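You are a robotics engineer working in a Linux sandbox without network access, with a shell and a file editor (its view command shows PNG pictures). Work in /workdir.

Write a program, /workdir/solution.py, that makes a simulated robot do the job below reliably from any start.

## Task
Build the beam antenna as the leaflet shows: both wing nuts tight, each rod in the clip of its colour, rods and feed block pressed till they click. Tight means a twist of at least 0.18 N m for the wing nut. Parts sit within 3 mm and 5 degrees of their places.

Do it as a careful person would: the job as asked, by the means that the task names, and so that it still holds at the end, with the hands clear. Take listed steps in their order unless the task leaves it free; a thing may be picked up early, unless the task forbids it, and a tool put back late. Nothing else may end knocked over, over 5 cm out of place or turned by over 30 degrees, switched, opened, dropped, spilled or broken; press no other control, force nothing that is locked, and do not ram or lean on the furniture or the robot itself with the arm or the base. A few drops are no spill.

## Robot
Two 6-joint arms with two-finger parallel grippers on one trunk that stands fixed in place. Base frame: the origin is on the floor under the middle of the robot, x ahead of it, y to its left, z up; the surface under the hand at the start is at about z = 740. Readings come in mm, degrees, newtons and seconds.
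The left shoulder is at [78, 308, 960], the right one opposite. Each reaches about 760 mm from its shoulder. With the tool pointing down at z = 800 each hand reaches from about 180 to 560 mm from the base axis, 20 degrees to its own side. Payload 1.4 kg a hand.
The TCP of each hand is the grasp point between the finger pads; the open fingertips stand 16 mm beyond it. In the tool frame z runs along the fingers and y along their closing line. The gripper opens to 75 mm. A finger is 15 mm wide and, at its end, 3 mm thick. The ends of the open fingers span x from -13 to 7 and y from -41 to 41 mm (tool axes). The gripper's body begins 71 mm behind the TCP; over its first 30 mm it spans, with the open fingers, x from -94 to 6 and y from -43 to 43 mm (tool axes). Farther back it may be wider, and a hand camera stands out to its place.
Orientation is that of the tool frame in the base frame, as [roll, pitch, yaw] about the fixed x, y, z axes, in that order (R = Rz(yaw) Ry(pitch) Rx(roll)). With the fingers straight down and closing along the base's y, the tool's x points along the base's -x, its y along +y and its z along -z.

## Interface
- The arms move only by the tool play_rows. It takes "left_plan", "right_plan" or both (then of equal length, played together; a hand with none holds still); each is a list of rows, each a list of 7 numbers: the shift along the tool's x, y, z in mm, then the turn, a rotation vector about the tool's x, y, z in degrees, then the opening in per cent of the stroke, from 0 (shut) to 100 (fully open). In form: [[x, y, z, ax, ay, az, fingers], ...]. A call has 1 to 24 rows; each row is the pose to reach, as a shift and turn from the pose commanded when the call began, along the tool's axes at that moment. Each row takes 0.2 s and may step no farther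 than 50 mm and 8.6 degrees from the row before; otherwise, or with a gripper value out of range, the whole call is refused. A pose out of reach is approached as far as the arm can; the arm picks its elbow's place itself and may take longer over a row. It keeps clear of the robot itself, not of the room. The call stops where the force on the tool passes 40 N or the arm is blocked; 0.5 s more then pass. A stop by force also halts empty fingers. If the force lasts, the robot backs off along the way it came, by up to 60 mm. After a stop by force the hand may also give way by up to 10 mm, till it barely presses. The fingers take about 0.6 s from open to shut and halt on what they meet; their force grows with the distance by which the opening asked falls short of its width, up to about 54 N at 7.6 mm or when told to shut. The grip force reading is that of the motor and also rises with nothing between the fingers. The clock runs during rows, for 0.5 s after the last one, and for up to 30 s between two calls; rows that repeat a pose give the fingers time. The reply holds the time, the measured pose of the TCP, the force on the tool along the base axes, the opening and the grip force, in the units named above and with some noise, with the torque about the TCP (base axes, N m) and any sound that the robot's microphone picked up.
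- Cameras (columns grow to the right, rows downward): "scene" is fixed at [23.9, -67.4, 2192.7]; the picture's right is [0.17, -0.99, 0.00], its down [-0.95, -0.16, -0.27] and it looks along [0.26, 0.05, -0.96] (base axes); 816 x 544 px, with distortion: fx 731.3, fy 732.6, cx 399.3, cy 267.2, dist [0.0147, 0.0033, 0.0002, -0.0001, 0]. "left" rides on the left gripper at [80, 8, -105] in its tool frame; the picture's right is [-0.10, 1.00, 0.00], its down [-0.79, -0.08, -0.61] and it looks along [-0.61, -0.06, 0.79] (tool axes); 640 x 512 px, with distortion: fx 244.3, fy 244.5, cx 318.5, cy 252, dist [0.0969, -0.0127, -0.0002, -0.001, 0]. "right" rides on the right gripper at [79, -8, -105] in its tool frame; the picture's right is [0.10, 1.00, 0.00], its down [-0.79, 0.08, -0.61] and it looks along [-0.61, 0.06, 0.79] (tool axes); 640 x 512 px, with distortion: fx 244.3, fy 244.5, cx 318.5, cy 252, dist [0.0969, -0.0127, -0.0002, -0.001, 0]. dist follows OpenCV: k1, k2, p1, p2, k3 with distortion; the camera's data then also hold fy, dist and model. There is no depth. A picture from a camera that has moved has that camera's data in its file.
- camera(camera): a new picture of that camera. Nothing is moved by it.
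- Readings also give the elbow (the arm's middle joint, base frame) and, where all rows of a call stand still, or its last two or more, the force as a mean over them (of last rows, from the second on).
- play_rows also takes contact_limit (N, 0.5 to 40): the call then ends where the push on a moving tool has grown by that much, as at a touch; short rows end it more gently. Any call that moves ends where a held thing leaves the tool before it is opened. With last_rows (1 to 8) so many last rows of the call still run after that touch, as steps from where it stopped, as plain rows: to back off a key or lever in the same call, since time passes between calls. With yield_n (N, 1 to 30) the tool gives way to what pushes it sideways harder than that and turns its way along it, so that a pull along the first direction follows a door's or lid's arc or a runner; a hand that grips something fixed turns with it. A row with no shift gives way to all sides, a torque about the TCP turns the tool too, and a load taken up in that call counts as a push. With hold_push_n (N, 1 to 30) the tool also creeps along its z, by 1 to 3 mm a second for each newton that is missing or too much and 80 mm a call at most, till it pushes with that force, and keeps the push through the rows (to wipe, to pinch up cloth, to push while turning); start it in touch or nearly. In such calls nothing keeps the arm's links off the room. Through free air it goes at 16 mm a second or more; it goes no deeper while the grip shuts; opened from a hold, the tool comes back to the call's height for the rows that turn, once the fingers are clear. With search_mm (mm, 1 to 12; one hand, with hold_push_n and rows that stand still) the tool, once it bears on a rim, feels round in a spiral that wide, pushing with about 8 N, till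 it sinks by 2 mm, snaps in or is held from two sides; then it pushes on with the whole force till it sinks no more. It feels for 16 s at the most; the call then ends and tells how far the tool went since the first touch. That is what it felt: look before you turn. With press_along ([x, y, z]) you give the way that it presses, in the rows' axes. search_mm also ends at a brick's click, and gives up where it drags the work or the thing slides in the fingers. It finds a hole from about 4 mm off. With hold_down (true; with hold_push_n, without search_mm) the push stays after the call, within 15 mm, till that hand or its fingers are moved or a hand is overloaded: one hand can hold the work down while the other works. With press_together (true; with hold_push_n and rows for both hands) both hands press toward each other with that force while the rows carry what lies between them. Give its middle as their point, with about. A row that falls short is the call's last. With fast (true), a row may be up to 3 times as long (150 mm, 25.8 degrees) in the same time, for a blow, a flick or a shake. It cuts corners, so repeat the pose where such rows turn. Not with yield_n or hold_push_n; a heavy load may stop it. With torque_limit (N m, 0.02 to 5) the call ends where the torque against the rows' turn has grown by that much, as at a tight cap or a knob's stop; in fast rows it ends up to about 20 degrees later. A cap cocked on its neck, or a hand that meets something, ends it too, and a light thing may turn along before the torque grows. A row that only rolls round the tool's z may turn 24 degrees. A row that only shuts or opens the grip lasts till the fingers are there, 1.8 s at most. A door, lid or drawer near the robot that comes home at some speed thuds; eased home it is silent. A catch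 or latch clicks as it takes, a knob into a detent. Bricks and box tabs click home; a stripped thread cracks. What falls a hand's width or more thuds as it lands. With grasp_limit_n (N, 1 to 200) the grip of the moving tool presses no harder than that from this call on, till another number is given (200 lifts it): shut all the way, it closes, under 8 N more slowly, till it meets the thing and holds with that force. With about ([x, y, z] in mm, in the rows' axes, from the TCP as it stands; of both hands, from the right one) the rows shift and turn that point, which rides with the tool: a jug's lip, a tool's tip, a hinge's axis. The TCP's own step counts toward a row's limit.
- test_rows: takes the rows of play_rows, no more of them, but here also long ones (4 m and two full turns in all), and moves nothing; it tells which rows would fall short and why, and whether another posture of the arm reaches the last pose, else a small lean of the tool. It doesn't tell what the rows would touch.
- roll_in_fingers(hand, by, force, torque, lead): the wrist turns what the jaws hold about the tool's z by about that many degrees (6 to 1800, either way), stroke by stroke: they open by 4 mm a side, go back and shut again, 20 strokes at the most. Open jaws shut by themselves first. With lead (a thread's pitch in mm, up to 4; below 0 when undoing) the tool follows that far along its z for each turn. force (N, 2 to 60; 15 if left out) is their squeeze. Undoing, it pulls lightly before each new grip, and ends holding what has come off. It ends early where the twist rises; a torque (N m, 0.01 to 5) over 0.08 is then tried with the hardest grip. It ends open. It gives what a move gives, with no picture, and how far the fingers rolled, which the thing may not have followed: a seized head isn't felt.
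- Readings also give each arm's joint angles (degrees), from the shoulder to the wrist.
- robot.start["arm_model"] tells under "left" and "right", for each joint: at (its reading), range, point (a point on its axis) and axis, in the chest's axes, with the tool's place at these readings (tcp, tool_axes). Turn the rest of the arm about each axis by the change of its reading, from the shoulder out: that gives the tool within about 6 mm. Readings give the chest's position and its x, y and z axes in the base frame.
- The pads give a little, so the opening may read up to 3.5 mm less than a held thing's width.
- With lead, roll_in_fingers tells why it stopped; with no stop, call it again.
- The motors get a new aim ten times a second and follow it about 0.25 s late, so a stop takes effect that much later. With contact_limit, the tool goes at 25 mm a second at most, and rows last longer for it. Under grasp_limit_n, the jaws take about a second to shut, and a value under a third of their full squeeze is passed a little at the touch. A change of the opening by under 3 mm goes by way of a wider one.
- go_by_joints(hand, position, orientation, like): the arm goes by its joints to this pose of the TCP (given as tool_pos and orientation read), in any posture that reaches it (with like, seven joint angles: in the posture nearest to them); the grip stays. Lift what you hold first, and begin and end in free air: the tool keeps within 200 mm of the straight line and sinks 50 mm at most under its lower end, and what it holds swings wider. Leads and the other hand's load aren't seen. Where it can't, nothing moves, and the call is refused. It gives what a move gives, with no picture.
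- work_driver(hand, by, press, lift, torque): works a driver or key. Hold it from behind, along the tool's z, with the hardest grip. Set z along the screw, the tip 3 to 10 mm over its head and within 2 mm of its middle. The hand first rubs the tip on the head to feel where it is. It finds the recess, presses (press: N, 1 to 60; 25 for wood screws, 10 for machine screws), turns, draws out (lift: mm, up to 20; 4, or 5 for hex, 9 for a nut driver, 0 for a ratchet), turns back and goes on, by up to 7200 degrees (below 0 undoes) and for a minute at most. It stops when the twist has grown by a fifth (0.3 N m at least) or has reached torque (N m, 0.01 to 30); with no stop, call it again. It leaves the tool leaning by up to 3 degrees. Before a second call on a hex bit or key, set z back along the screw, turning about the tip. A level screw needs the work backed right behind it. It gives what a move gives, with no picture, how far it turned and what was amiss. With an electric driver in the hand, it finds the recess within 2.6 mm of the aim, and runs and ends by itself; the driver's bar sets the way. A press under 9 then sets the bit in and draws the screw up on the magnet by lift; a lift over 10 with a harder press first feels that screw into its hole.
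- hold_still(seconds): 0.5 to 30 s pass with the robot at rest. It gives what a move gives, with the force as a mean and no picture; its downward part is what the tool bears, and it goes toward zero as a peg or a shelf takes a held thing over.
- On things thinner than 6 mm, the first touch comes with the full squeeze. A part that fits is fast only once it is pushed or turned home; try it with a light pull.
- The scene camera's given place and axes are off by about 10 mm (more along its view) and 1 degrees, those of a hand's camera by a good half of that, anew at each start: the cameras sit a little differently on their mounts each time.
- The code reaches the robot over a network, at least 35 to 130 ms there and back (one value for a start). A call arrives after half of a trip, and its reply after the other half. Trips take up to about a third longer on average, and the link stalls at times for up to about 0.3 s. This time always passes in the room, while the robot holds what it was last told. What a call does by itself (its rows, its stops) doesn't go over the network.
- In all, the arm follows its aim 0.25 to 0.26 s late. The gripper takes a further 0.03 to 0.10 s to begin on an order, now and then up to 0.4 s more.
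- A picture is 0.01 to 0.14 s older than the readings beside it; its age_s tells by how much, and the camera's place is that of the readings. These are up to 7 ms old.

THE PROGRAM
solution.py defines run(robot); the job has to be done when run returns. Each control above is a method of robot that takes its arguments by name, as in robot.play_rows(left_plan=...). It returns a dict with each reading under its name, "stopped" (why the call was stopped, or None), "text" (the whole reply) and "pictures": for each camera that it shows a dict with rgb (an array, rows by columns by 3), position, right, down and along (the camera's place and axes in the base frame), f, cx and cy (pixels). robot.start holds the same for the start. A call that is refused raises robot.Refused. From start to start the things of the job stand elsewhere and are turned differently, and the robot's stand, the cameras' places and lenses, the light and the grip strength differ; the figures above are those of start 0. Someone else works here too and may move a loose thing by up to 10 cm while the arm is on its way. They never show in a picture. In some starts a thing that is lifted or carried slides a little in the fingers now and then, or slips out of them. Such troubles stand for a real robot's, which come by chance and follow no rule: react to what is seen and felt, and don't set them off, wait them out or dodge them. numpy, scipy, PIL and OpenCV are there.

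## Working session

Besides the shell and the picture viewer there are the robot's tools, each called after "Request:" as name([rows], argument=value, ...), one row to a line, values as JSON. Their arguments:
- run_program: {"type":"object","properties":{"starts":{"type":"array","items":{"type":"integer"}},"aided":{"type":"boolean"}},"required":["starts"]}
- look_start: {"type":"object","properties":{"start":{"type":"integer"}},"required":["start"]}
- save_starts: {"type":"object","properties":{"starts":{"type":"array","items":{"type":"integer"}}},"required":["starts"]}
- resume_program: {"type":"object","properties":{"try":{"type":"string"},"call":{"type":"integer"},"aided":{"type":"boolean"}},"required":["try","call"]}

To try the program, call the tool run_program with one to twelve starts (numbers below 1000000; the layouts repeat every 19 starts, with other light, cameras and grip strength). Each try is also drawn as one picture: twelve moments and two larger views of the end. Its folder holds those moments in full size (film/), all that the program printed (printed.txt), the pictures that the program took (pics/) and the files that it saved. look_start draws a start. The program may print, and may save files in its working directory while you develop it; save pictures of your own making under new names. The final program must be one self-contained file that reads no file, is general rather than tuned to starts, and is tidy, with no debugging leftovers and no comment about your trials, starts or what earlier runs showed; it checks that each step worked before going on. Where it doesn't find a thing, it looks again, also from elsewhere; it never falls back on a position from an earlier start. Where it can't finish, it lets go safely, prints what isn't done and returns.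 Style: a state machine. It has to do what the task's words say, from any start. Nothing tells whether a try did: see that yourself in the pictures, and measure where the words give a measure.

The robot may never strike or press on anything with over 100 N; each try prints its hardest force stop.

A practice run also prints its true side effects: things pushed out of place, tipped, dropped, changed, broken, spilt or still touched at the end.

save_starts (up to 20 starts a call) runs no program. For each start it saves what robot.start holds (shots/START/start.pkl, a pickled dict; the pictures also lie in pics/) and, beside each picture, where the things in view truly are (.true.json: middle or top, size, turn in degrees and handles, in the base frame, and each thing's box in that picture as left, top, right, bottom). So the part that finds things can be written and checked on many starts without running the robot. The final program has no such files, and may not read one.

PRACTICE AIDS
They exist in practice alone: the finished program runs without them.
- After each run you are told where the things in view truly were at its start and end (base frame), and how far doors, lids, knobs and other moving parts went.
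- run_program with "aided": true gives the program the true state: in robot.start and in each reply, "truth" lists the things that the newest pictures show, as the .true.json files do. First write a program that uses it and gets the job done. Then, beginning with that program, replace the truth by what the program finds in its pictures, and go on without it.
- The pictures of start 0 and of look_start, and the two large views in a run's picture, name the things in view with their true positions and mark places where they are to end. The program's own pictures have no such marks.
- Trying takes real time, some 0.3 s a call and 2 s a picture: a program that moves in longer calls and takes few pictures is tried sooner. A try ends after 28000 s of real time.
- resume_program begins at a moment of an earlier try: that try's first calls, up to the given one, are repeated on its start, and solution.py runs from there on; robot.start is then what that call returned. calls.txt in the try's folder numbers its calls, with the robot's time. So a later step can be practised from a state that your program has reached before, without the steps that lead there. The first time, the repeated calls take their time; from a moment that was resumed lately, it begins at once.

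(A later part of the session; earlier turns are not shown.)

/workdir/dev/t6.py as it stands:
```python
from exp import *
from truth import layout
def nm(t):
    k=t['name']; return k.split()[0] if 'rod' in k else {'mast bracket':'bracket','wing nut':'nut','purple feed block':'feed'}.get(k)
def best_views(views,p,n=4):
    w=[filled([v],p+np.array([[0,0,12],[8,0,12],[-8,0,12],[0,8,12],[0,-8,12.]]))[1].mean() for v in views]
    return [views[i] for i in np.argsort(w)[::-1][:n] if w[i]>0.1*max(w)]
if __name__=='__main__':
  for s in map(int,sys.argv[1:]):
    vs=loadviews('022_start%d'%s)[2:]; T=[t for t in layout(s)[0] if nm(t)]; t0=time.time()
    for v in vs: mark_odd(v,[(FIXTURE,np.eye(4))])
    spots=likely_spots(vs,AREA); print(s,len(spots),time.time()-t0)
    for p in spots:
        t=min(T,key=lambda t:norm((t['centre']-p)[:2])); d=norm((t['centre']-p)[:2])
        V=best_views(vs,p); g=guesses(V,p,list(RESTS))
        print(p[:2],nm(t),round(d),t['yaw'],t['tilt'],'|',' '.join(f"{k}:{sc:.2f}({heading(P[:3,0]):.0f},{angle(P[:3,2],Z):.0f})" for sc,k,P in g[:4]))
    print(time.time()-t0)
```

View /workdir/v/s.png

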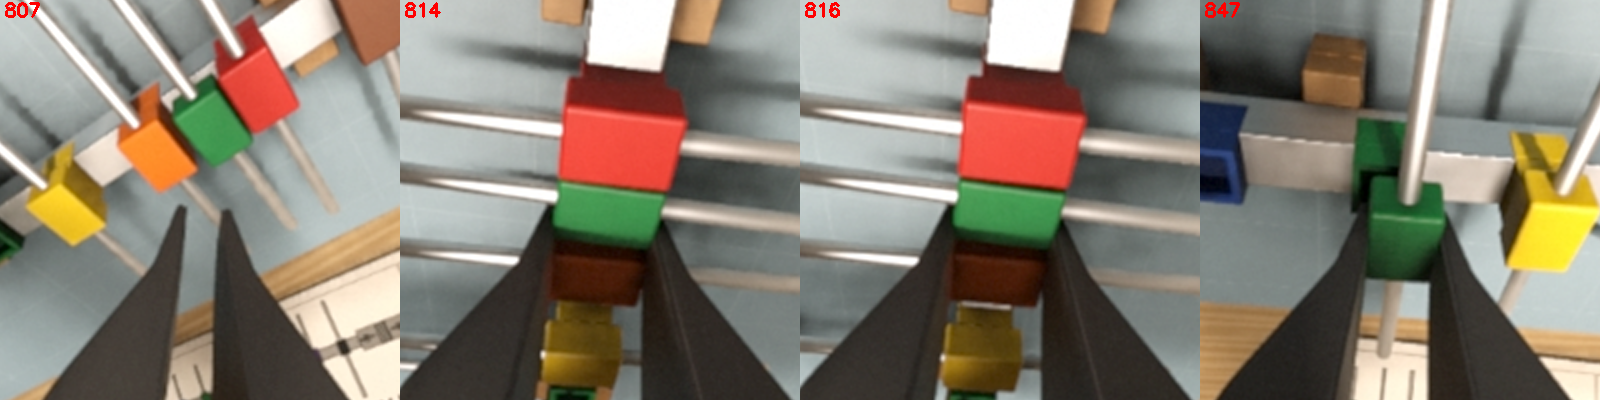

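```bash
cd /workdir; cat src/h_route.py
```

```text
# ---------------------------------------------------------------------------- grips and routes

ORDER = ["bracket", "nut 1", "nut 2", "black", "white", "feed", "brown", "red", "orange", "yellow", "green", "blue"]
NUT_SEAT, SOCKET_FLOOR = 791.0, 24.6
GRIP_ANGLES = wrap(np.arange(0, 360, 10))
SPARE_OPENING, LEAN_COST = 12.0, 0.35


def seats(name):
    """The poses in the boom's frame in which a part is in its place; for a nut, set on its stud."""
    if kind_of(name) == "nut":
        return np.array([shift(0, STUDS[int(name[-1]) - 1], STUD_TOP) @ turn(yaw * Z) for yaw in range(0, 360, 15)])
    y, z = {"bracket": (np.mean(STUDS), 0), "feed": (CLIPS["white"], SOCKET_FLOOR)}.get(name) or (CLIPS[name], 0)
    return np.array([shift(0, y, BOOM_TOP + z) @ turn(yaw * Z) for yaw in (90, -90)])


@dataclasses.dataclass
class Grip:
    """A way to hold a part, which may be turned about the closing line."""
    closing: np.ndarray
    point: tuple
    in_tool: tuple
    width: float
    floor: float
    angles: list
    risk: float = 0.0
    mounting_risk: float = 0.0
    lean: int = 0

    def pose(self, degrees, side=1):
        """The tool's pose in the part's frame, with the fingertips kept above the floor height."""
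        along = turn(degrees * self.closing)[:3, :3] @ -Z
        T = frame(cross(side * self.closing, along), along, self.point) @ shift(-np.array(self.in_tool, float))
        lowest = carry(T, np.vstack(finger_rings(self.width, 1)[:2]))[:, 2].min()
        return T @ shift(0, 0, -max(0, self.floor - lowest) / -along[2]) if abs(degrees) <= 55 else T


ANY, UPRIGHT, UP_OR_DOWN = [(0, 180)], [(0, 50)], [(0, 50), (130, 180)]
GRIPS = {
    "rod": [Grip(X, (0, 0, 15.8), (0, 0, 10), 20, 9.5, UP_OR_DOWN),
            Grip(Y, (0, 0, 15.8), (11, 0, 11), 28, 4, ANY, 0.3, 0.9, 1),
            Grip(Y, (0, 0, 15.8), (1, 0, 20.3), 28, 0, ANY, 0.6, 0.9, 1),
            Grip(Y, (0, 0, 15.8), (-10, 0, 16), 28, 0, ANY, 0.6, 0.9, 1)],
    "feed": [Grip(X, (0, 0, 15), (0, 0, 11), 20, 8.5, ANY, 0, 0, 1),
             Grip(Y, (0, 0, 15), (0, 0, 12), 30, 8.5, ANY, 0.05, 0.05, 1)],
    "nut": [Grip(X, (0, 0, 15), (0, 0, 12), 31.6, 9, ANY, 0, 0, 2),
            Grip(Y, (0, 0, 6), (0.5, 0, 13), 12, 2.2, UP_OR_DOWN, 0.3, 0.3)],
    "bracket": [Grip(X, (0, 0, 9), (0, 0, 12), 18.5, 5.2, UPRIGHT),
                Grip(Y, (0, 0, 6), (0, 0, 11), 35.8, 1.7, ANY, 0.2, 0.2, 8)]}

# Holds that only serve to fetch a part: the axes that the closing line may have, the point held, the width there,
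# the range of that point's z in the tool frame, how far askew the fingers may close, and the risk.
FETCHES = {
    "rod": [(X, (0, 0, 15.8), 20, (9, 16), 18, 0), (Y, (0, 0, 15.8), 28, (12, 20), 12, 0.5),
            *((X + Z, (0, y, 15.8), 6, (9, 13), 18, abs(y) / 120) for y in (-52, -30, 30, 52))],
    "feed": [(X, (0, 0, 15), 20, (8, 16), 25, 0), (Y, (0, 0, 15), 30, (8, 16), 22, 0)],
    "nut": [(X, (0, 0, 15), 31.6, (10, 15), 22, 0), (Y, (0, 0, 6), 12, (11, 15), 42, 0),
            *((Y, (x, 0, 15), 2.6, (9, 14), 42, 0.4) for x in (-13, 13)),
            *((Z, (0, y, 4.55), 9.1, (12, 14.5), 28, 0.4) for y in (-4, 4))],
    "bracket": [(X, (0, 0, 9), 18.5, (11, 14), 18, 0), (Y, (0, 0, 6), 35.8, (9, 14), 20, 0.1),
                *((Z, (x, y, 2.1), 4.2, (7, 13), 25, 0.5) for x in (-22, 22) for y in (-9, 9))]}


@dataclasses.dataclass
class Pick:
    """How to pick a part up: the tool's pose in the part's frame before the fingers close, and after."""
    cost: float
    arm: Arm = None
    before: np.ndarray = None
    after: np.ndarray = None
    width: float = 0.0
    opening: float = 0.0


def tilts(tools):
    return np.degrees(np.arccos(np.clip(-tools[..., 2, 2], -1, 1)))


def posture_costs(arm, tools):
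    """A cost for rows of tool poses that grows as they lean over and as the joints near their limits."""
    body = hand_balls(40)[hand_balls(40)[:, 3] > 10]
    usable = tilts(tools) < 58
    usable[usable] = (tools[usable][:, 2, :3] @ body[:, :3].T + tools[usable][:, 2, 3:] - body[:, 3]).min(1) > TABLE
    costs = np.full(len(tools), np.inf, np.float32)
    costs[usable] = arm.strain(tools[usable]) + (tilts(tools[usable]) / 70) ** 2
    return costs


def tightness(tools, opening, obstacles, rises):
    """A cost for tool poses, and the ways to and from them, that grows as the hand comes near other things."""
    balls = hand_balls(round(opening))
    tips, rest = balls[balls[:, 2] > 0], balls[balls[:, 2] <= 0]
    gaps = np.minimum(obstacles.clearance(tools, tips) + 2, obstacles.clearance(tools, rest))
    for moved in (tools @ shift(0, 0, -14), tools @ shift(0, 0, -BACK_OFF), *(shift(0, 0, z) @ tools for z in rises)):
        if (free := gaps > 0).any():
            gaps[free] = np.minimum(gaps[free], obstacles.clearance(moved[free], balls))
    return np.where(gaps > 0, 0.15 * np.maximum(0, 6 - gaps) + 1.2 * np.maximum(0, 2 - gaps), np.inf)


def span(shape, grasps):
    """For rows of tool poses in a part's frame: the opening at which the fingers just pass the part."""
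    points = (thinned(shape.cloud, 2.5) - grasps[:, None, :3, 3]) @ grasps[:, :3, :3]
    back = np.interp(points[..., 2], *np.array(FINGER)[::-1, [0, 2]].T)
    between = (points[..., 2] < 17.5) & (points[..., 0] < 7.5) & (points[..., 0] > back - 1.5)
    return 2 * (abs(points[..., 1]) * between).max(1)


class Grasps:
    """All grasps of one kind of part, and what each costs at each place where the part may be put down."""

    def __init__(self, kind, arms):
        self.kind, self.arms = kind, arms
        rows = list(itertools.product(GRIPS[kind], (1, -1), GRIP_ANGLES))
        self.grips, self.angles = [grip for grip, _, _ in rows], np.array([a for _, _, a in rows])
        self.poses = np.array([grip.pose(a, side) for grip, side, a in rows])
        self.widths = np.array([grip.width for grip in self.grips])
        self.mounting_risks = np.array([grip.mounting_risk for grip in self.grips])
        longest = Obstacles([SHAPES["black" if kind == "rod" else kind].cloud])
        self.risks = np.array([
            grip.risk if any(low <= abs(a) <= high for low, high in grip.angles)
            and longest.clearance(T, hand_balls(round(grip.width + 6)), False)[0] > -0.5 else np.inf
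            for (grip, _, a), T in zip(rows, self.poses)], np.float32)
        self.places = self.table = None

    def reach(self, poses):
        """For each arm, pose of the part and grasp: the cost of the posture and of the grip."""
        usable = np.isfinite(self.risks)
        costs = np.full((len(self.arms), len(poses), len(self.poses)), np.inf, np.float32)
        tools = (poses[:, None] @ self.poses[usable]).reshape(-1, 4, 4)
        for cost, arm in zip(costs, self.arms):
            cost[:, usable] = posture_costs(arm, tools).reshape(len(poses), -1)
        return costs + self.risks

    def staging(self):
        """Places on the bare mat where the part may be put down, and the costs of all grasps there."""
        if self.table is None:
            rests = [laid(self.kind, rest @ shift(-CORES[self.kind])) for rest in RESTS[self.kind][:2]]
            draws = np.random.default_rng(0).uniform((-178, -310, 0), (125, 310, 360), (7000, 3))
            places = np.array([shift(x, y, 0) @ turn(yaw * Z) @ rests[k % 3 == 0] for k, (x, y, yaw) in enumerate(draws)])
            fixture = Obstacles([FIXTURE.cloud])
            self.places = places[fixture.clearance(places, coarse_balls(model(self.kind)), False) > 4][:2200]
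            self.table = np.concatenate([self.reach(some) for some in np.array_split(self.places, 22)], axis=1)
        return self.places, self.table

    def crowding(self, pose, wanted, obstacles, rises):
        """A cost for each wanted grasp of the part at this pose that grows as the hand comes near other things."""
        costs = np.full(len(self.poses), np.inf, np.float32)
        for width in np.unique(self.widths[wanted]):
            some = wanted & (self.widths == width)
            costs[some] = tightness(pose @ self.poses[some], width + SPARE_OPENING, obstacles, rises)
        return costs

    def gripping(self, pose, obstacles):
        """For each arm and grasp, the cost of picking the part up where it lies."""
        costs = self.reach(pose[None])[:, 0]
        return costs + self.crowding(pose, np.isfinite(costs).any(0), obstacles, (RISE,))

    def leaned(self, costs):
        """The costs of putting the part down, given that it may be let go leaning, and then falls flat."""
        families = costs.reshape(*costs.shape[:-1], -1, len(GRIP_ANGLES))
        limits = np.array([grip.lean for grip in self.grips[::len(GRIP_ANGLES)]])[:, None]
        least = families
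        for step in range(-limits.max(), limits.max() + 1):
            extra = np.where(abs(step) <= limits, LEAN_COST * abs(step), np.inf).astype(np.float32)
            least = np.minimum(least, np.roll(families, step, -1) + extra)
        return least.reshape(costs.shape)

    def like(self, grasp):
        """Which of the grasps hold the part nearly as this one does."""
        point = shift(carry(grasp, (0, 0, 12)))
        off = differences(np.linalg.inv(self.poses) @ point, (inverse(grasp) @ point)[None])
        return (np.linalg.norm(off[:, :3], axis=1) < 7) & (np.linalg.norm(off[:, 3:], axis=1) < 11)

    def fetch(self, pose, obstacles, seed=0):
        """The best of many holds that may be askew, for a part that no proper grasp can get at."""
        random, best, count = np.random.default_rng(seed), Pick(np.inf), 2500
        for arm, (axes, point, width, depths, limit, risk) in itertools.product(self.arms, FETCHES[self.kind]):
            angles = np.c_[random.normal(heading(pose[:3, 3] - arm.base), 35, count), random.uniform(-57, 10, count),
                           random.uniform(-160, 160, count)]
            before = np.tile(np.eye(4), (count, 1, 1))
            before[:, :3, :3] = pose[:3, :3].T @ Rotation.from_euler("ZYZ", angles, True).as_matrix() @ DOWN[:3, :3]
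            depth = random.uniform(*depths, count)
            before[:, :3, 3] = point - before[:, :3, 2] * depth[:, None]
            line = before[:, :3, 1]
            skew = np.degrees(np.arccos((line * unit(line * axes)).sum(1).clip(-1, 1)))
            costs = np.where(skew < limit, risk + (skew / limit) ** 2 + 0.6 * (depth - depths[0]) / np.ptp(depths), np.inf)
            costs[skew < limit] += posture_costs(arm, pose @ before[skew < limit])
            some = [k for k in np.argsort(costs)[:220] if costs[k] < best.cost]
            if not some:
                continue
            before, line, costs, skew = before[some], line[some], costs[some], skew[some]
            after = np.array([turn(a * unit(cross(y, unit(y * axes))), np.array(point)) @ T
                              for a, y, T in zip(skew, line, before)])
            costs[span(model(self.kind), after) > width + 1.5] = np.inf
            openings = 4 * np.ceil((np.maximum(span(model(self.kind), before), width) + 7) / 4)
            for opening in np.unique(openings[np.isfinite(costs)]):
                alike = (openings == opening) & np.isfinite(costs)
                costs[alike] += tightness(pose @ before[alike], opening, obstacles, (RISE,))
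            if costs[k := costs.argmin()] < best.cost:
                best = Pick(costs[k], arm, before[k], after[k], width, openings[k])
        return best


def coarse_balls(shape):
    points = thinned(shape.cloud, 14)
    return np.c_[points, np.full(len(points), 5.0)]


def covered(name, pose, obstacles, height):
    """Whether something is in the way of lifting this part straight up by this much."""
    return obstacles.shortfall(pose, part_balls(name, np.eye(4)), [height * Z]) > 0.5


def dislike(poses, avoided):
    """For rows of poses: near how many of the avoided ones each is."""
    return sum(np.linalg.norm(poses[:, :3, 3] - pose[:3, 3], axis=1) < 40 for pose in avoided)


def tipped(kind, flats, lean):
    """For rows of poses of a part that lies flat: the poses with this lean from which it would fall into them."""
    hull, poses = model(kind).hull, flats @ lean
    corners = hull[(poses[:, 2, :3] @ hull.T).argmin(1)]
    poses[:, :2, 3] += np.einsum("nij,nj->ni", (flats - poses)[:, :2, :3], corners)
    poses[:, 2, 3] = MAT - (poses[:, 2, :3] * corners).sum(1)
    return poses


def settled(kind, pose):
    """How a part will most likely lie once it is let go at this pose."""
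    ways = [way @ turn(half * Z) for _, _, way in other_ways(kind, pose) for half in (0, 180)]
    flat = min(ways, key=lambda way: norm(rotvec(way @ inverse(pose))))
    start = tipped(kind, flat[None], turn(rotvec(inverse(flat) @ pose)))[0]
    return laid(kind, shift(pose[:3, 3] - start[:3, 3]) @ flat)


def upcoming(bench, names):
    """The shapes and poses that these parts will have on the boom."""
    return [(shape_of(name), bench.boom @ seats(name)[0]) for name in names]


class Route:
    """The cheapest way to get one part to its place, if need be by putting it down and gripping it anew.

    If other parts are to be mounted before it, the route begins by putting it down where it stays within reach.
    """

    HOP = 1.0

    def __init__(self, grasps, bench, name, coming=(), away_from=None):
        self.grasps, self.bench, self.name, self.early, self.away_from = grasps, bench, name, bool(coming), away_from
        self.now = bench.obstacles(name)
        self.later = bench.obstacles(name, upcoming(bench, coming)) if coming else self.now
        self.seats = bench.boom @ seats(name)
        costs = self.turnable(grasps.reach(self.seats))
        for k, seat in enumerate(self.seats):
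            wanted = np.isfinite(costs[:, k]).any(0) & (abs(grasps.angles) <= 50)
            costs[:, k] += grasps.crowding(seat, wanted, self.later, (14, RISE))
        self.finish = (costs.min(1) + grasps.mounting_risks).astype(np.float32)
        self.places = None

    def turnable(self, costs):
        """The costs at each seat, along the second axis, allowing for the first turn that a nut is given."""
        return np.maximum.reduce([np.roll(costs, k, 1) for k in range(5 if kind_of(self.name) == "nut" else 1)])

    def stage(self):
        """Finds the free places for putting the part down."""
        if self.places is None:
            places, table = self.grasps.staging()
            balls = coarse_balls(shape_of(self.name))
            gaps = np.min([self.later.clearance(shift(0, 0, z) @ places, balls, False) for z in (0, 16, 32)], axis=0)
            costs = 0.015 * (Obstacles.FAR - gaps)
            neighbours = [(pose, 90, 0.5) for name, pose in self.bench.loose.items() if name != self.name]
            for pose, radius, cost in neighbours + [(self.away_from, 220, 3)] * (self.away_from is not None):
                costs += cost * np.maximum(0, 1 - np.linalg.norm(places[:, :2, 3] - pose[:2, 3], axis=1) / radius)
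            free = (gaps > 4) & np.isfinite(table).any((0, 2))
            self.places, self.checked = places[free], np.zeros(free.sum(), bool)
            self.table, self.rents = table[:, free], costs[free].astype(np.float32)
            self.putting = self.grasps.leaned(self.table)
            self.appraise()

    def appraise(self):
        """Works out what remains to be done from each place, and from each arm and grasp by way of a put-down."""
        holding = self.finish
        for _ in range(3):
            self.lying = (self.table + holding[:, None]).min((0, 2), initial=np.inf) + self.rents + self.HOP
            self.onward = (self.putting + self.lying[:, None]).min(1, initial=np.inf)
            holding = np.minimum(self.finish, self.onward)

    def holds_good(self, place):
        """Whether the crowding at all places on the way on from this one was known; if not, it now is at one more."""
        for _ in range(3):
            if not self.checked[place]:
                wanted = np.isfinite(self.table[:, place]).any(0)
                self.table[:, place] += self.grasps.crowding(self.places[place], wanted, self.later, (RISE,))
                self.putting[:, place], self.checked[place] = self.grasps.leaned(self.table[:, place]), True
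                self.appraise()
                return False
            costs = self.table[:, place] + np.minimum(self.finish, self.onward)
            arm, grasp = np.unravel_index(costs.argmin(), costs.shape)
            if self.finish[arm, grasp] <= self.onward[arm, grasp]:
                break
            place = (self.putting[arm, :, grasp] + self.lying).argmin()
        return True

    def pick(self, shunned=()):
        """The start of the best route from where the part lies. Shunned picks have failed before."""
        pose, grasps = self.bench.loose[self.name], self.grasps
        if covered(self.name, pose, self.now, 9):
            return Pick(np.inf)
        start = grasps.gripping(pose, self.now)
        for failed in shunned:
            start[grasps.arms.index(failed.arm)] += 0.7 * grasps.like(failed.before)
        costs = start + (np.inf if self.early or self.away_from is not None else self.finish)
        if np.isfinite(start).any() and costs.min() > start.min() + self.HOP + 0.3:
            self.stage()
            for _ in range(150 if len(self.places) else 0):
                round_about = start + self.onward
                arm, grasp = np.unravel_index(round_about.argmin(), start.shape)
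                if round_about.min() >= costs.min():
                    break
                if self.holds_good((self.putting[arm, :, grasp] + self.lying).argmin()):
                    costs = np.minimum(costs, round_about)
                    break
        arm, k = np.unravel_index(costs.argmin(), costs.shape)
        best = Pick(float(costs.min()), grasps.arms[arm], grasps.poses[k], grasps.poses[k], grasps.widths[k],
                    grasps.widths[k] + SPARE_OPENING)
        for seed in range(4 * (start.min() > 1.5 or best.cost > 12)):
            fetch = grasps.fetch(pose, self.now, 4 * len(shunned) + seed)
            fetch.cost += self.HOP + 1.2
            if (best := min(best, fetch, key=lambda pick: pick.cost)).cost < 5:
                break
        return best

    def destination(self, arm, held, lay, impatience, avoided=()):
        """The best place for the part that this arm holds: its cost, the part's pose, and whether that is its seat."""
        kind, grasp, opening = self.grasps.kind, inverse(held), max(arm.opening + 1, 4) + SPARE_OPENING - 2
        like, best = self.grasps.like(grasp), (np.inf, None, False)
        if like.any() and not self.early and self.away_from is None:
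            costs = self.turnable(posture_costs(arm, self.seats @ grasp)[None])[0] + dislike(self.seats, avoided)
            costs[costs < 9] += tightness(self.seats[costs < 9] @ grasp, opening, self.now, (14, RISE))
            risk = (self.grasps.risks + self.grasps.mounting_risks)[like].min()
            best = costs.min() + risk - impatience, self.seats[costs.argmin()], True
        if best[0] > self.HOP + 0.3:
            self.stage()
            limit = max([0, *(grip.lean for grip in itertools.compress(self.grasps.grips, like))])
            steps, halves = np.array(list(itertools.product(range(-limit, limit + 1), (0, 180)))).T
            poses = np.array([tipped(kind, self.places @ turn(half * Z), turn(10 * step * grasp[:3, 1]))
                              for step, half in zip(steps, halves)])
            costs = np.array([posture_costs(arm, some @ grasp) for some in poses])
            costs += LEAN_COST * abs(steps[:, None]) + dislike(self.places, avoided)
            for _ in range(300 if len(self.places) else 0):
                way, place = np.unravel_index((costs + self.lying).argmin(), costs.shape)
                if (cost := costs[way, place] + self.lying[place]) >= best[0]:
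                    break
                pose = poses[way, place]
                cost += tightness((pose @ grasp)[None], opening, self.now, (RISE,))[0]
                if cost >= best[0] or self.holds_good(place):
                    costs[way, place], best = np.inf, min(best, (cost, pose, False), key=lambda option: option[0])
        if best[0] > 4:
            best = min(best, self.anywhere(arm, held, lay, avoided), key=lambda option: option[0])
        note("destination", best[0], best[2], None if best[1] is None else best[1][:3, 3])
        return best

    def anywhere(self, arm, held, lay, avoided):
        """The best free place to let the part go much as it lay, for a hold that suits no better way to lie."""
        kind, grasp, best = self.grasps.kind, inverse(held), (np.inf, None, False)
        opening, balls = max(arm.opening + 1, 4) + SPARE_OPENING - 2, coarse_balls(shape_of(self.name))
        level = laid(kind, shift(-carry(lay, CORES[kind])) @ lay)
        fingers = carry(level @ grasp, np.vstack(finger_rings(opening, 1) + finger_rings(opening, -1)))
        level = shift(0, 0, max(0, MAT + 2.5 - fingers[:, 2].min())) @ level
        draws = np.random.default_rng(0).uniform((-160, -290, 0), (110, 290, 360), (2500, 3))
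        poses = np.array([shift(x, y, 0) @ turn(yaw * Z) @ level for x, y, yaw in draws])
        costs = posture_costs(arm, poses @ grasp) + dislike(poses, avoided)
        poses, costs = poses[costs < 3], costs[costs < 3]
        gaps = np.min([self.later.clearance(shift(0, 0, z) @ poses, balls, False) for z in (0, 16, 32)], axis=0)
        costs += np.where(gaps > 6, 0.1 * (Obstacles.FAR - gaps), np.inf)
        self.stage()
        onward = np.minimum(self.finish, self.onward)
        for k in np.argsort(costs)[:min(40, np.isfinite(costs).sum())]:
            cost = costs[k] + tightness((poses[k] @ grasp)[None], opening, self.now, (RISE,))[0] + self.HOP + 1
            if cost < best[0]:
                cost += min(15, (self.grasps.gripping(settled(kind, poses[k]), self.later) + onward).min())
                best = min(best, (cost, poses[k], False), key=lambda option: option[0])
        return best
```

```bash
cd /workdir; for d in runs/02[0-9]_start* runs/030_start* runs/031_start*; do [ -f $d/log.txt ] && grep -H -A12 -E "left the tool|slipped out" $d/log.txt | grep -E "left the tool|slipped out|LOST|truth" | sed -e 's/runs.//; s/.log.txt//; s/the commanded.*//' | cut -c1-150; done; cat src/c_views.py
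```

```text
024_start3:[44 104.1]    TROUBLE the left arm stopped: stopped in row 10 (left hand): the held thing left the tool; 
024_start3-[46 107.5]    LOST bracket [  1.32 189.77 836.71]
024_start3-[46 107.5]    truth ([-45.0, 99.0, 758.0], 72.0, 0)
024_start3-[51 114.5]    truth ([-45.0, 99.0, 758.0], 72.0, 0)
024_start3-[51 114.5]    truth ([-45.0, 99.0, 758.0], 72.0, 0)
024_start5:[909 1426.8]    TROUBLE the right arm stopped: stopped in row 2 (right hand): the held thing left the tool; 
024_start5-[911 1430.4]    LOST yellow [ 172.89 -284.25  780.45]
024_start5-[911 1430.4]    truth ([173.0, -293.0, 751.0], 38.0, 90)
024_start5-[916 1440.1]    truth ([173.0, -293.0, 751.0], 38.0, 90)
024_start5-[916 1440.1]    truth ([173.0, -293.0, 751.0], 38.0, 90)
024_start5:[977 1540.8]    TROUBLE the right arm stopped: stopped in row 1 (right hand): the held thing left the tool; 
024_start5-[979 1544.1]    LOST yellow [ 153.98 -310.64  786.09]
024_start5-[979 1544.1]    truth ([180.0, -297.0, 755.0], -75.0, 169)
024_start5-[984 1550.6]    truth ([180.0, -297.0, 755.0], -75.0, 169)
024_start5-[984 1550.6]    truth ([180.0, -297.0, 755.0], -75.0, 169)
026_start40:[236 477.5]    TROUBLE the right arm stopped: stopped in row 7 (right hand): the held thing left the tool; 
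026_start43:[42 100.4]    TROUBLE the left arm stopped: stopped in row 6 (left hand): the held thing left the tool; 
026_start43-[44 104.0]    LOST bracket [-153.14   80.73  801.45]
029_start54:[73 146.8]    TROUBLE the left arm stopped: stopped in row 9 (left hand): the held thing left the tool; 
029_start54-[75 150.0]    LOST bracket [-92.44  33.63 836.36]
029_start54:[839 1453.8]    TROUBLE the right arm stopped: stopped in row 8 (right hand): the held thing left the tool; 
029_start54-[839 1453.8]    LOST red [  46.2  -231.41  861.22]
029_start57:[42 113.0]    TROUBLE the left arm stopped: stopped in row 1 (left hand): the held thing left the tool; 
029_start57-[44 116.3]    LOST bracket [-109.38  -30.22  797.54]
030_start66:[612 1084.3]    TROUBLE the right arm stopped: stopped in row 1 (right hand): the held thing left the tool; 
030_start66-[614 1087.6]    LOST blue [  55.84 -153.81  803.69]
030_start67:[613 1098.0]    TROUBLE the left arm stopped: stopped in row 10 (left hand): the held thing left the tool; 
030_start67-[613 1098.0]    LOST brown [-89.21  55.51 882.08]
031_start39:[152 322.9]    TROUBLE the right arm stopped: stopped in row 1 (right hand): the held thing left the tool; 
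031_start39-[154 326.4]    LOST nut 1 [-166.19   81.59  781.58]
031_start39-[154 326.4]    truth ([-215.0, 159.0, 750.0], -36.0, 0) ([-170.0, 77.0, 758.0], 118.0, 90)
031_start39-[159 335.5]    truth ([-215.0, 159.0, 750.0], -36.0, 0) ([-170.0, 77.0, 758.0], 118.0, 90)
031_start39-[159 335.5]    truth ([-215.0, 159.0, 750.0], -36.0, 0) ([-170.0, 77.0, 758.0], 118.0, 90)
031_start39:[195 406.6]    TROUBLE the right arm stopped: stopped in row 10 (right hand): the held thing left the tool; 
031_start39-[197 410.1]    LOST nut 1 [-154.54  -42.15  792.6 ]
031_start39-[197 410.1]    truth ([-215.0, 159.0, 750.0], -36.0, 0) ([-166.0, 41.0, 757.0], 135.0, 113)
031_start39-[202 418.3]    truth ([-215.0, 159.0, 750.0], -36.0, 0) ([-166.0, 41.0, 757.0], 135.0, 113)
031_start39-[202 418.3]    truth ([-215.0, 159.0, 750.0], -36.0, 0) ([-166.0, 41.0, 757.0], 135.0, 113)
031_start39:[214 438.2]    TROUBLE the right arm stopped: stopped in row 11 (right hand): the held thing left the tool; 
031_start39-[216 441.4]    LOST nut 1 [-149.02  -66.52  793.81]
031_start39-[216 441.4]    truth ([-215.0, 159.0, 750.0], -36.0, 0) ([-161.0, -19.0, 757.0], 158.0, 113)
031_start39-[221 450.4]    truth ([-215.0, 159.0, 750.0], -36.0, 0) ([-161.0, -19.0, 757.0], 158.0, 113)
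031_start39-[221 450.4]    truth ([-215.0, 159.0, 750.0], -36.0, 0) ([-161.0, -19.0, 757.0], 158.0, 113)
031_start40:[578 1083.0]    TROUBLE the right arm stopped: stopped in row 1 (right hand): the held thing left the tool; 
031_start40-[580 1086.3]    LOST red [-132.94  -12.81  805.78]
031_start40-[580 1086.3]    truth ([-131.0, -25.0, 764.0], -88.0, 180)
031_start40-[585 1096.1]    truth ([-131.0, -25.0, 764.0], -88.0, 180)
031_start40-[585 1096.1]    truth ([-131.0, -25.0, 764.0], -88.0, 180)
031_start40:[1227 2223.1]    TROUBLE the green slipped out of the fingers
031_start40-[1227 2223.1]    LOST green [ -23.54 -154.38  854.72]
031_start40-[1227 2223.1]    truth ([-26.0, -156.0, 815.0], -96.0, 4)
# ---------------------------------------------------------------------------- pictures


def grown(mask, by):
    return cv2.dilate(mask.astype(np.uint8), np.ones((2 * by + 1,) * 2, np.uint8)) > 0


class View:
    """One picture with its lens and the best known pose of its camera."""

    def __init__(self, picture):
        self.rgb = np.ascontiguousarray(picture["rgb"], np.uint8)
        self.lens = np.array([[picture["f"], 0, picture["cx"]],
                              [0, picture.get("fy", picture["f"]), picture["cy"]], [0, 0, 1]])
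        self.dist = np.array(picture.get("dist", [0] * 5), float)
        self.pose = frame(picture["right"], picture["along"], picture["position"])
        self.blind = np.zeros(self.rgb.shape[:2], bool)
        self.tones, self.odd = cv2.GaussianBlur(self.rgb, (0, 0), 0.6), None

    def pixels(self, points):
        local = (points - self.pose[:3, 3]) @ self.pose[:3, :3]
        depth = np.maximum(local[..., 2], 1e-3)
        x, y = local[..., 0] / depth, local[..., 1] / depth
        k1, k2, p1, p2, k3 = self.dist
        r2 = np.minimum(x * x + y * y, 3.0)
        scale = 1 + r2 * (k1 + r2 * (k2 + r2 * k3))
        u = x * scale + p2 * r2 + 2 * x * np.clip(p1 * y + p2 * x, -0.01, 0.01)
        v = y * scale + p1 * r2 + 2 * y * np.clip(p1 * y + p2 * x, -0.01, 0.01)
        return np.clip(np.stack([u, v], -1) * self.lens[[0, 1], [0, 1]] + self.lens[:2, 2], -9000, 9000)

    def rays(self, pixels):
        flat = cv2.undistortPoints(np.array(pixels, float).reshape(-1, 1, 2), self.lens, self.dist)[:, 0]
        return unit(np.c_[flat, np.ones(len(flat))]) @ self.pose[:3, :3].T

    def on_level(self, pixels, z):
        rays = self.rays(pixels)
        return self.pose[:3, 3] + rays * ((z - self.pose[2, 3]) / np.minimum(rays[:, 2:], -1e-3))

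    def shows(self, pixels, margin=3):
        high, wide = self.blind.shape
        u, v = np.rint(pixels).astype(int).T
        inside = (u >= margin) & (u < wide - margin) & (v >= margin) & (v < high - margin)
        return inside & ~self.blind[v.clip(0, high - 1), u.clip(0, wide - 1)]

    def sample(self, image, pixels):
        grid = pixels.astype(np.float32).reshape(len(pixels), -1, 2)
        values = cv2.remap(image, grid, None, cv2.INTER_LINEAR, borderMode=cv2.BORDER_REPLICATE)
        return values.reshape(*pixels.shape[:-1], -1).astype(np.float32)

    def covered(self, things, margin):
        """The pixels that these shapes cover, the mat aside."""
        mask = np.zeros(self.blind.shape, np.uint8)
        for shape, pose in things:
            for corners in shape.corners:
                points = carry(pose, corners)
                if np.ptp(corners, axis=0).prod() < 2e6 and (points[:, 2] < self.pose[2, 3]).any():
                    cv2.fillConvexPoly(mask, cv2.convexHull(np.rint(self.pixels(points)).astype(np.int32)), 1)
        return grown(mask, margin)

    def visible(self, shape, pose, others=(), most=None):
        """The indices of a shape's edge samples that this picture should show."""
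        eye = carry(inverse(pose), self.pose[:3, 3])
        local, facing = shape.outline(eye)
        points = carry(pose, local)
        index = np.flatnonzero(facing & self.shows(self.pixels(points)))
        if most and len(index) > most:
            nearness = np.cumsum(1 / np.linalg.norm(local[index] - eye, axis=1) ** 2)
            index = index[np.unique(np.searchsorted(nearness, np.linspace(0, nearness[-1], most, endpoint=False)))]
        for other, place in ((shape, pose), *others):
            if len(index):
                back = inverse(place)
                index = index[~other.hides(carry(back, self.pose[:3, 3]), carry(back, points[index]))]
        return index

    def edges(self, shape, pose, index, reach):
        """Looks across these edge samples for steps in the picture.

        Gives their points, the pixels that each moves across its edge per mm, and the offsets and
        strengths of the steps nearby.
        """
        points = carry(pose, shape.outline(carry(inverse(pose), self.pose[:3, 3]))[0][index])
        pixel = self.pixels(points)
        slopes = (self.pixels(points[:, None] + 0.1 * np.eye(3)) - pixel[:, None]) / 0.1
        along = unit(np.einsum("nk,nki->ni", shape.along[index] @ pose[:3, :3].T, slopes))
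        across = along[:, ::-1] * [1, -1]
        steps = np.arange(-reach - 1, reach + 1.1, 0.5)
        grid = (pixel[:, None, None] + steps[:, None, None] * across[:, None, None]
                + np.array([-1.0, 0, 1])[:, None] * along[:, None, None])
        profile = self.sample(self.tones, grid).mean(2)
        change = profile[:, 2:] - profile[:, :-2]
        grey = change.mean(2)
        size = np.sqrt(grey ** 2 + 3 * ((change - grey[..., None]) ** 2).sum(2))
        before, middle, after = size[:, :-2], size[:, 1:-1], size[:, 2:]
        peak = (middle >= before) & (middle > after)
        offset = steps[2:-2] + 0.25 * (after - before) / np.maximum(2 * middle - before - after, 1e-6)
        contrast = middle / (profile[:, 2:-2].mean(2) + 30)
        strength = np.where(peak, contrast ** 3 / (contrast ** 3 + 0.055 ** 3), 0)
        best = np.argsort(-strength * np.exp(-0.5 * (steps[2:-2] / reach) ** 2), axis=1)[:, :4]
        pick = lambda a: np.take_along_axis(a, best, 1)
        return points, np.einsum("nki,ni->nk", slopes, across), pick(offset).clip(-99, 99), pick(strength)


def exposure(shape, pose, eye, others):
    """The share of a shape's surface that none of the other things hides from the eye."""
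    points = carry(pose, thinned(shape.cloud, 5))
    hidden = [other.hides(carry(inverse(place), eye), carry(inverse(place), points)) for other, place in others]
    return 1 - np.any(hidden, axis=0).mean()


def match(offsets, strengths, expected, width):
    """The step that each edge sample most likely belongs to, and how far that can be trusted."""
    likely = strengths * np.exp(-0.5 * ((offsets - expected[:, None]) / width) ** 2)
    total = likely.sum(1)
    return (likely * offsets).sum(1) / (total + 1e-9), total / (total + 0.25)


def best_start(J, offsets, strengths, mean, covariance):
    """The likely step that brings most edge samples onto steps in the pictures, by a random search."""
    random, root = np.random.default_rng(0), np.linalg.cholesky(covariance)
    tried, slopes = np.zeros((1, len(mean))), (J @ root).astype(np.float32)
    offsets, strengths = (offsets - (J @ mean)[:, None]).astype(np.float32), strengths.astype(np.float32)
    for scatter, count, width in ((1, 300, 1.6), (0.4, 160, 1.2), (0.15, 100, 0.9)):
        tried = tried[np.arange(count) % len(tried)] + scatter * random.standard_normal((count, len(mean)))
        expected = tried.astype(np.float32) @ slopes.T
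        score = np.max([strength / (1 + ((offset - expected) / width) ** 4)
                        for offset, strength in zip(offsets.T, strengths.T)], axis=0).mean(1)
        tried = tried[np.argsort(0.002 * (tried ** 2).sum(1) - score)[:8]]
    return mean + root @ tried[0]


def fit_together(shapes, poses, priors, views, covariance, pivot, reaches, others, most):
    """Moves shapes till their edges lie on those of the pictures.

    The covariance tells how far off the prior poses may be, each by a shift and a turn about the pivot.
    Gives the poses, for each shape how well each edge sample was found, and the information matrix of the match.
    """
    stiffness, count = np.linalg.inv(covariance), len(shapes)
    levers = [shift(carry(inverse(prior), pivot)) for prior in priors]
    for reach in reaches:
        rows = []
        for k, (shape, pose) in enumerate(zip(shapes, poses)):
            rest = [*others, *(item for j, item in enumerate(zip(shapes, poses)) if j != k)]
            for view in views:
                if len(index := view.visible(shape, pose, rest, most)):
                    points, slopes, offsets, strengths = view.edges(shape, pose, index, reach)
                    J = np.zeros((len(index), count, 6))
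                    J[:, k] = np.c_[slopes, np.radians(cross(points - (pose @ levers[k])[:3, 3], slopes))]
                    rows.append((J.reshape(len(index), -1), offsets, strengths, np.full(len(index), k)))
        if sum(len(row[0]) for row in rows) < 8:
            return poses, [np.zeros(1)] * count, np.zeros_like(stiffness)
        J, offsets, strengths, owner = (np.concatenate(column) for column in zip(*rows))
        away = np.concatenate([difference(pose @ lever, prior @ lever)
                               for pose, prior, lever in zip(poses, priors, levers)])
        step, widest = np.zeros(6 * count), reach / 2
        if count == 1 and reach == reaches[0] >= 10:
            step, widest = best_start(J, offsets, strengths, -away, covariance), 1.5
        for width in np.geomspace(widest, max(0.6, 0.4 * widest), 6):
            target, trust = match(offsets, strengths, J @ step, width)
            weight = trust / (1 + width ** 2)
            information = J.T @ (J * weight[:, None])
            step = np.linalg.solve(information + stiffness, J.T @ (weight * target) - stiffness @ away)
        poses = [nudge(pose @ lever, part) @ inverse(lever)
                 for pose, lever, part in zip(poses, levers, step.reshape(-1, 6))]
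    found = (strengths * np.exp(-0.5 * ((offsets - (J @ step)[:, None]) / 0.8) ** 2)).max(1)
    return poses, [found[owner == k] for k in range(count)], information


def fit(shape, pose, views, doubt, reaches=(6, 3, 2), others=(), prior=None, most=None, pivot=None):
    """Fits one shape; doubt is a covariance or six standard deviations, about the pivot or the shape's middle.

    Gives the pose, the share of its edges that were found, and the information matrix.
    """
    prior = pose if prior is None else prior
    pivot = carry(prior, shape.middle) if pivot is None else pivot
    covariance = doubt if np.ndim(doubt) == 2 else np.diag(np.square(doubt))
    poses, found, information = fit_together([shape], [pose], [prior], views, covariance, pivot, reaches, others, most)
    return poses[0], float(found[0].sum() / (len(found[0]) + 10)), information


def lever_matrix(offset):
    """Takes a small shift and turn about one point to the same move about a point at this offset from it."""
    M = np.eye(6)
    M[:3, 3:] = np.radians(cross(np.eye(3), offset)).T
    return M


def spread(*deviations, axes=None):
    """The covariance of a shift and a turn with these standard deviations along and about the axes of a pose."""
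    R = np.kron(np.eye(2), np.eye(3) if axes is None else axes[:3, :3])
    return R @ np.diag(np.square(deviations)) @ R.T


def refine(shape, pose, view, doubt, others=(), start=None):
    """Improves a pose by one more picture, whose edges count for less than if their errors were independent.

    Gives the pose, the share of edges found, and the doubt that remains about the shape's middle.
    """
    lever = lever_matrix(carry(pose, shape.middle) - view.pose[:3, 3])
    doubt = doubt + lever @ view.doubt @ lever.T
    pose, found, information = fit(shape, pose if start is None else start, [view], doubt / 6, (5, 3, 2), others, pose, 260)
    return pose, found, np.linalg.inv(np.linalg.inv(doubt) + information / 6)


def search(shape, pose, view, doubt, others=(), starts=1):
    """The best of some fits that begin at a pose and at random round it, and the share of edges found."""
    steps = np.random.default_rng(0).multivariate_normal(np.zeros(6), doubt, starts) * (np.arange(starts) > 0)[:, None]
    middle = shift(shape.middle)
    return max((fit(shape, nudge(pose @ middle, step) @ inverse(middle), [view], doubt, (12, 6, 3, 2), others, pose, 200)[:2]
                for step in steps), key=lambda result: result[1])
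```

```bash
cd /workdir/dev; cat exp.py ed.py; cat t8.py | head -40; ls ../runs/031_start38/cp | sort -n | tr '\n' ' '; cd ..; dev/lg 031_start38 700 720; dev/lg 031_start39 985 1000 | cut -c1-140; dev/lg 031_start41 125 145
```

```text
"""harness for experiments"""
from load import *
import traceback
class Rec:
    """records the calls"""
    def __init__(s,robot): s.r=robot; s.start=robot.start; s.Refused=robot.Refused; s.n=0; s.f=open('log.txt','w'); s.calls=[]; s.truth=robot.start.get('truth'); s.t=0
    def __getattr__(s,name):
        def call(**k):
            r=getattr(s.r,name)(**k); s.n+=1; s.t=r.get('t',s.t)
            if r.get('truth'): s.truth=r['truth']
            s.calls.append((name,k,{a:b for a,b in r.items() if a!='pictures'})); return r
        return call
    def log(s,*a): print(f'[{s.n} {s.t}]',*a,file=s.f,flush=True)
    def save(s): pickle.dump(s.calls,open('calls.pkl','wb'))
def down(p,yaw=0,tilt=0,side=0): return shift(p)@turn(yaw*Z)@turn(-tilt*Y)@turn(side*X)@np.diag([-1.,1,-1,1])
def pack(v):
    return dict(png=cv2.imencode('.png',v.rgb)[1],lens=v.lens,dist=v.dist,pose=v.pose,blind=np.packbits(v.blind),**{k:getattr(v,k) for k in('found','tool','surprise','note','doubt') if hasattr(v,k)})
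def unpack(d):
    v=View.__new__(View); v.__dict__.update(d); v.rgb=cv2.imdecode(d['png'],1); v.blind=np.unpackbits(d['blind']).reshape(v.rgb.shape[:2])>0; v.tones=cv2.GaussianBlur(v.rgb,(0,0),.6); v.odd=None; return v
def loadviews(run):
    out=[]
    with open(f'/workdir/runs/{run}/views.pkl','rb') as f:
        while True:
            try: out.append(unpack(pickle.load(f)))
            except EOFError: return out
def keep(v,note=None):
    v.note=note
    with open('views.pkl','ab') as f: pickle.dump(pack(v),f)
    return v
def wrapper(f):
    def run(robot):
        R=Rec(robot)
        try: f(R)
        except Exception: R.log(traceback.format_exc()); print(traceback.format_exc()[-600:])
        R.save(); print('cpu',round(time.process_time()),'t',R.t)
    return run
def checkpoint(R,name,arms,**more):
    rob={h:a.robot for h,a in arms.items()}
    for a in arms.values(): a.robot=None; a.reply={k:v for k,v in a.reply.items() if k!='pictures'}
    pickle.dump((R.n,arms,more),open(f'/workdir/dev/cp_{name}.pkl','wb')); print('checkpoint',name,R.n)
    for h,a in arms.items(): a.robot=rob[h]
def restore(R,name):
    n,arms,more=pickle.load(open(f'/workdir/dev/cp_{name}.pkl','rb')); R.n=n
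    for a in arms.values(): a.robot=R
    return arms,more
def things(R):
    """bench poses (upright parts) from the truth"""
    T={}
    for t in R.start['truth']: T.setdefault(t['name'],[]).append(t)
    b=np.array(T['antenna boom'][0]['centre'])*[1,1,0]; out={}
    for k,L in T.items():
        n=k.split()[0] if 'rod' in k else {'mast bracket':'bracket','wing nut':'nut','purple feed block':'feed'}.get(k)
        for i,t in enumerate(L):
            if n: out[n+(str(i) if n=='nut' else '')]=shift(np.array(t['centre'])-b)@turn(t['yaw']*Z)@shift(0,0,-t['size'][2]/2)
    return out,b
def tell(R,name,b):
    return [((np.array(t['centre'])-b).tolist(),t['yaw'],t['tilt']) for t in R.truth if name in t['name']]
def said(r): return {k:v for k,v in r.items() if not k.startswith(('left_','right_','chest','truth','text','pictures','left joints','right joints'))}
def grasp(c,closing,tilt,depth):
    """tool pose in the part frame"""
    y=np.array(closing,float); T=frame(cross(y,-Z),-Z,c)
    return T@turn(tilt*Y*-1)@shift(0,0,depth-16)
def lifted(a,goal,lift=12,pace=.8,**k):
    q=a.solve(goal)[0]; s=np.linspace(0,1,30)[1:,None]
    a.travel(a.joints+(q-a.joints)*(s*s*(3-2*s))+np.sin(np.pi*s)*[0,-lift,lift/3,0,0,0],pace,**k)
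def pick(R,a,shape,P,G,width,others=()):
    lifted(a,P@G@shift(0,0,-45),opening=width+18,rest=2)
    v=keep(a.look(),'pre'); P2,f,_=fit(shape,P,[v],[4,4,.5,1,1,5],(10,6,3,2)); R.log('seen',round(f,2),difference(P2,P)); P=P2
    a.slide(P@G,.35); off=a.settle(P@G,1.,3,height=1.2); R.log('at',off)
    a.grip(0,4); R.log('grip',a.opening,a.reply[a.side+'_finger_force'],a.force)
    H=inverse(a.pose)@P; H=shift(0,-carry(H,G[:3,3]+G[:3,2]*16)[1],0)@H
    a.slide(shift(0,0,45)@a.pose,.4,rest=2)
    return inhand(R,a,shape,H)[0]
def inhand(R,a,shape,H,note='held',scene=FIXTURE):
    v=a.look(scene,held=(shape,H)); blind=v.blind; hide_hand(v,v.tool,a.opening,1)
    pose=v.pose; v.pose=a.calibration.mount
    H2,f,I=fit(shape,H,[v],[2,.5,1.5,1,4,1.5],(6,4,2,2)); v.pose=pose; R.log('in hand',round(f,2),difference(H2@shift(shape.middle),H@shift(shape.middle)),'fixture',round(v.found,2),v.surprise)
    keep(v,(note,H2)); return H2,v
def boomfit(R,v,B,others,shape=BOOM):
    B2,f,I=fit(shape,B,[v],[1,1.5,.3,.1,.3,.2],(4,2,2),others,pivot=v.tool[:3,3]); R.log('boom',round(f,2),carry(B2,v.tool[:3,3])-v.tool[:3,3]); return B2
class F:
    def __init__(s,n):
        import glob; s.p=glob.glob(f'/workdir/src/{n}*.py')[0]; s.s=open(s.p).read()
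    def rep(s,a,b):
        assert s.s.count(a)==1,(s.s.count(a),a); s.s=s.s.replace(a,b); return s
    def cut(s,a,b,new):
        assert s.s.count(a)==1,(s.s.count(a),a); i=s.s.index(a); j=s.s.index(b,i); s.s=s.s[:i]+new+s.s[j:]; return s
    def __enter__(s): return s
    def __exit__(s,*e):
        if not e[0]: open(s.p,'w').write(s.s)
from t6 import *
NAMES=['bracket','nut 1','nut 2','feed',*CLIPS]
for s in map(int,sys.argv[1:]):
    vs=loadviews('022_start%d'%s)[2:]; T=[t for t in layout(s)[0] if nm(t)]; t0=time.time()
    for v in vs: v.odd=None
    bench=pickle.load(open(f'cp_survey{s}.pkl','rb'))[2]['bench']
    found,left=find_parts(vs,NAMES,bench); out=[]
    for n in NAMES:
        r=found.get(n)
        if r is None: out.append(n+':MISS'); continue
        d,t=min(((norm(carry(r.pose,shape_of(n).middle)-t['centre']),t['tilt']) for t in T if nm(t)==r.name))
        if not r.sure or d>1.7 or abs(t-angle(r.pose[:3,2],Z))>4: out.append(f"{n}:{r.score:.2f}/{r.margin:.2f} d{d:.1f} t{t:.0f}/{angle(r.pose[:3,2],Z):.0f}")
    print(s,round(time.time()-t0),len(left),' | '.join(out),flush=True)
28.pkl 38.pkl 42.pkl 47.pkl 57.pkl 59.pkl 69.pkl 83.pkl 85.pkl 97.pkl 99.pkl 108.pkl 113.pkl 134.pkl 162.pkl 183.pkl 189.pkl 199.pkl 209.pkl 225.pkl 233.pkl 248.pkl 250.pkl 262.pkl 264.pkl 274.pkl 277.pkl 287.pkl 301.pkl 306.pkl 329.pkl 357.pkl 378.pkl 384.pkl 387.pkl 394.pkl 403.pkl 415.pkl 417.pkl 422.pkl 431.pkl 437.pkl 441.pkl 450.pkl 452.pkl 464.pkl 475.pkl 480.pkl 503.pkl 529.pkl 550.pkl 556.pkl 572.pkl 583.pkl 589.pkl 608.pkl 620.pkl 629.pkl 643.pkl 646.pkl 653.pkl 662.pkl 678.pkl 681.pkl 696.pkl 704.pkl 714.pkl 701 at grasp [0.79 -0.0 0.5 0.0 -0.1 0.1] [-0.1 -0.1 -0.1]
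703 grip 7.7 0.36 0.4 [2.0 -4.2 0.3 1.8 0.3 -7.6] [2.7 -0. 1.3 0.8 0.6 1.2]
703 lift out 97 [-25. -43.3 26. ]
704 == CARRY orange
705 load 0.21 0.5 5.8 [0. 0.0 0.0 0.1 0.2 0.0] [0.7 0.1 -0.9 -0.4 -13.4 0.9]
705 destination 1.32 False [80.9 -227.6 752. ]
705 lift out 1 [0. 0. 26.]
708 == PUT_DOWN orange
709 load 0.25 0.5 4.5 [-0.0 -0.0 0.0 0.0 -0.1 -0.0] [6.3 0.3 5.1 -4.2 -28.5 2.1]
711 put [2.25 -1.0 10.4 -0.2 -1.0 -0.1] [-1.4 -1.9 3.6]
714 follow orange 0.33 0.4 [0.1 0.0 0.0 0.0 0.0 -2.2] [10.4 0.2 0.0 -0.6 -0.5 -14.0]
714 LOST orange [83.91 -228.8 762.2]
714 == SEEK
714 truth ([96.0, -237.0, 764.0], -15.0, 180)
718 Traceback (most recent call last):
985 at grasp [0.23 -0.2 -0.6 0.4 -0.1 0.0] [0.5 -1. -0.5]
987 grip 26.7 0.76 0.7 [0.3 0.0 0.0 -0.3 -0.1 -0.4] [0.3 0.0 -0.1 0.0 -0.5 -0.0]
987 lift out 1 [0. 0. 26.]
988 == CARRY blue
989 load 0.64 0.6 26.7 [-0.0 0.0 0.0 0.0 -0.0 0.0] [-0.9 -0.0 1.0 0.5 -2.6 -0.0]
989 destination 1.08 True [-1.0 -215.6 785.7]
991 DROP blue row 16
991 TROUBLE the right arm stopped: test drop
991 == RECOVER blue
993 LOST blue [-1.15 -219.1 845.8 ]
993 == SEEK
993 truth ([3.0, -213.0, 805.0], 98.0, 30)
998 Traceback (most recent call last):
125 load 0.71 0.7 30.8 [-0.0 0.0 -0.0 -0.0 -0.1 0.0] [0.9 0.1 -2.2 -0.1 -1.2 0.1 ]
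125 destination -0.38 True [0.7 161.9 797.2 ]
127 DROP nut 2 row 11
127 TROUBLE the left arm stopped: test drop
127 == RECOVER nut 2
127 LOST nut 2 [0.27 162.6 854.0]
127 == SEEK
127 truth ([1.0, 220.0, 806.0], 130.0, 0) ([20.0, 134.0, 757.0], -97.0, 113)
132 seen nut 2 0.63 0.1 [20.5 134.0 757.2] 114.36
132 == SEEK
132 truth ([1.0, 220.0, 806.0], 130.0, 0) ([20.0, 134.0, 757.0], -97.0, 113)
132 == CHOOSE
132 truth ([1.0, 220.0, 806.0], 130.0, 0) ([20.0, 134.0, 757.0], -97.0, 113)
132 plan nut 2 inf None 0.0 0.0 False None
132 LOST nut 2 [29.48 133.0 761.3]
132 == SEEK
132 truth ([1.0, 220.0, 806.0], 130.0, 0) ([20.0, 134.0, 757.0], -97.0, 113)
136 seen nut 2 0.64 0.1 [20.5 133.8 756.6] 113.45
136 == SEEK
136 truth ([1.0, 220.0, 806.0], 130.0, 0) ([20.0, 134.0, 757.0], -97.0, 113)
136 == CHOOSE
136 truth ([1.0, 220.0, 806.0], 130.0, 0) ([20.0, 134.0, 757.0], -97.0, 113)
136 plan nut 2 inf None 0.0 0.0 False None
136 LOST nut 2 [29.41 131.8 760.5]
136 == SEEK
136 truth ([1.0, 220.0, 806.0], 130.0, 0) ([20.0, 134.0, 757.0], -97.0, 113)
140 seen nut 2 0.69 0.2 [20.4 134.2 757.1] 113.6
140 == SEEK
140 truth ([1.0, 220.0, 806.0], 130.0, 0) ([20.0, 134.0, 757.0], -97.0, 113)
140 == CHOOSE
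140 truth ([1.0, 220.0, 806.0], 130.0, 0) ([20.0, 134.0, 757.0], -97.0, 113)
140 plan nut 2 inf None 0.0 0.0 False None
140 == FINISH nut 2
```

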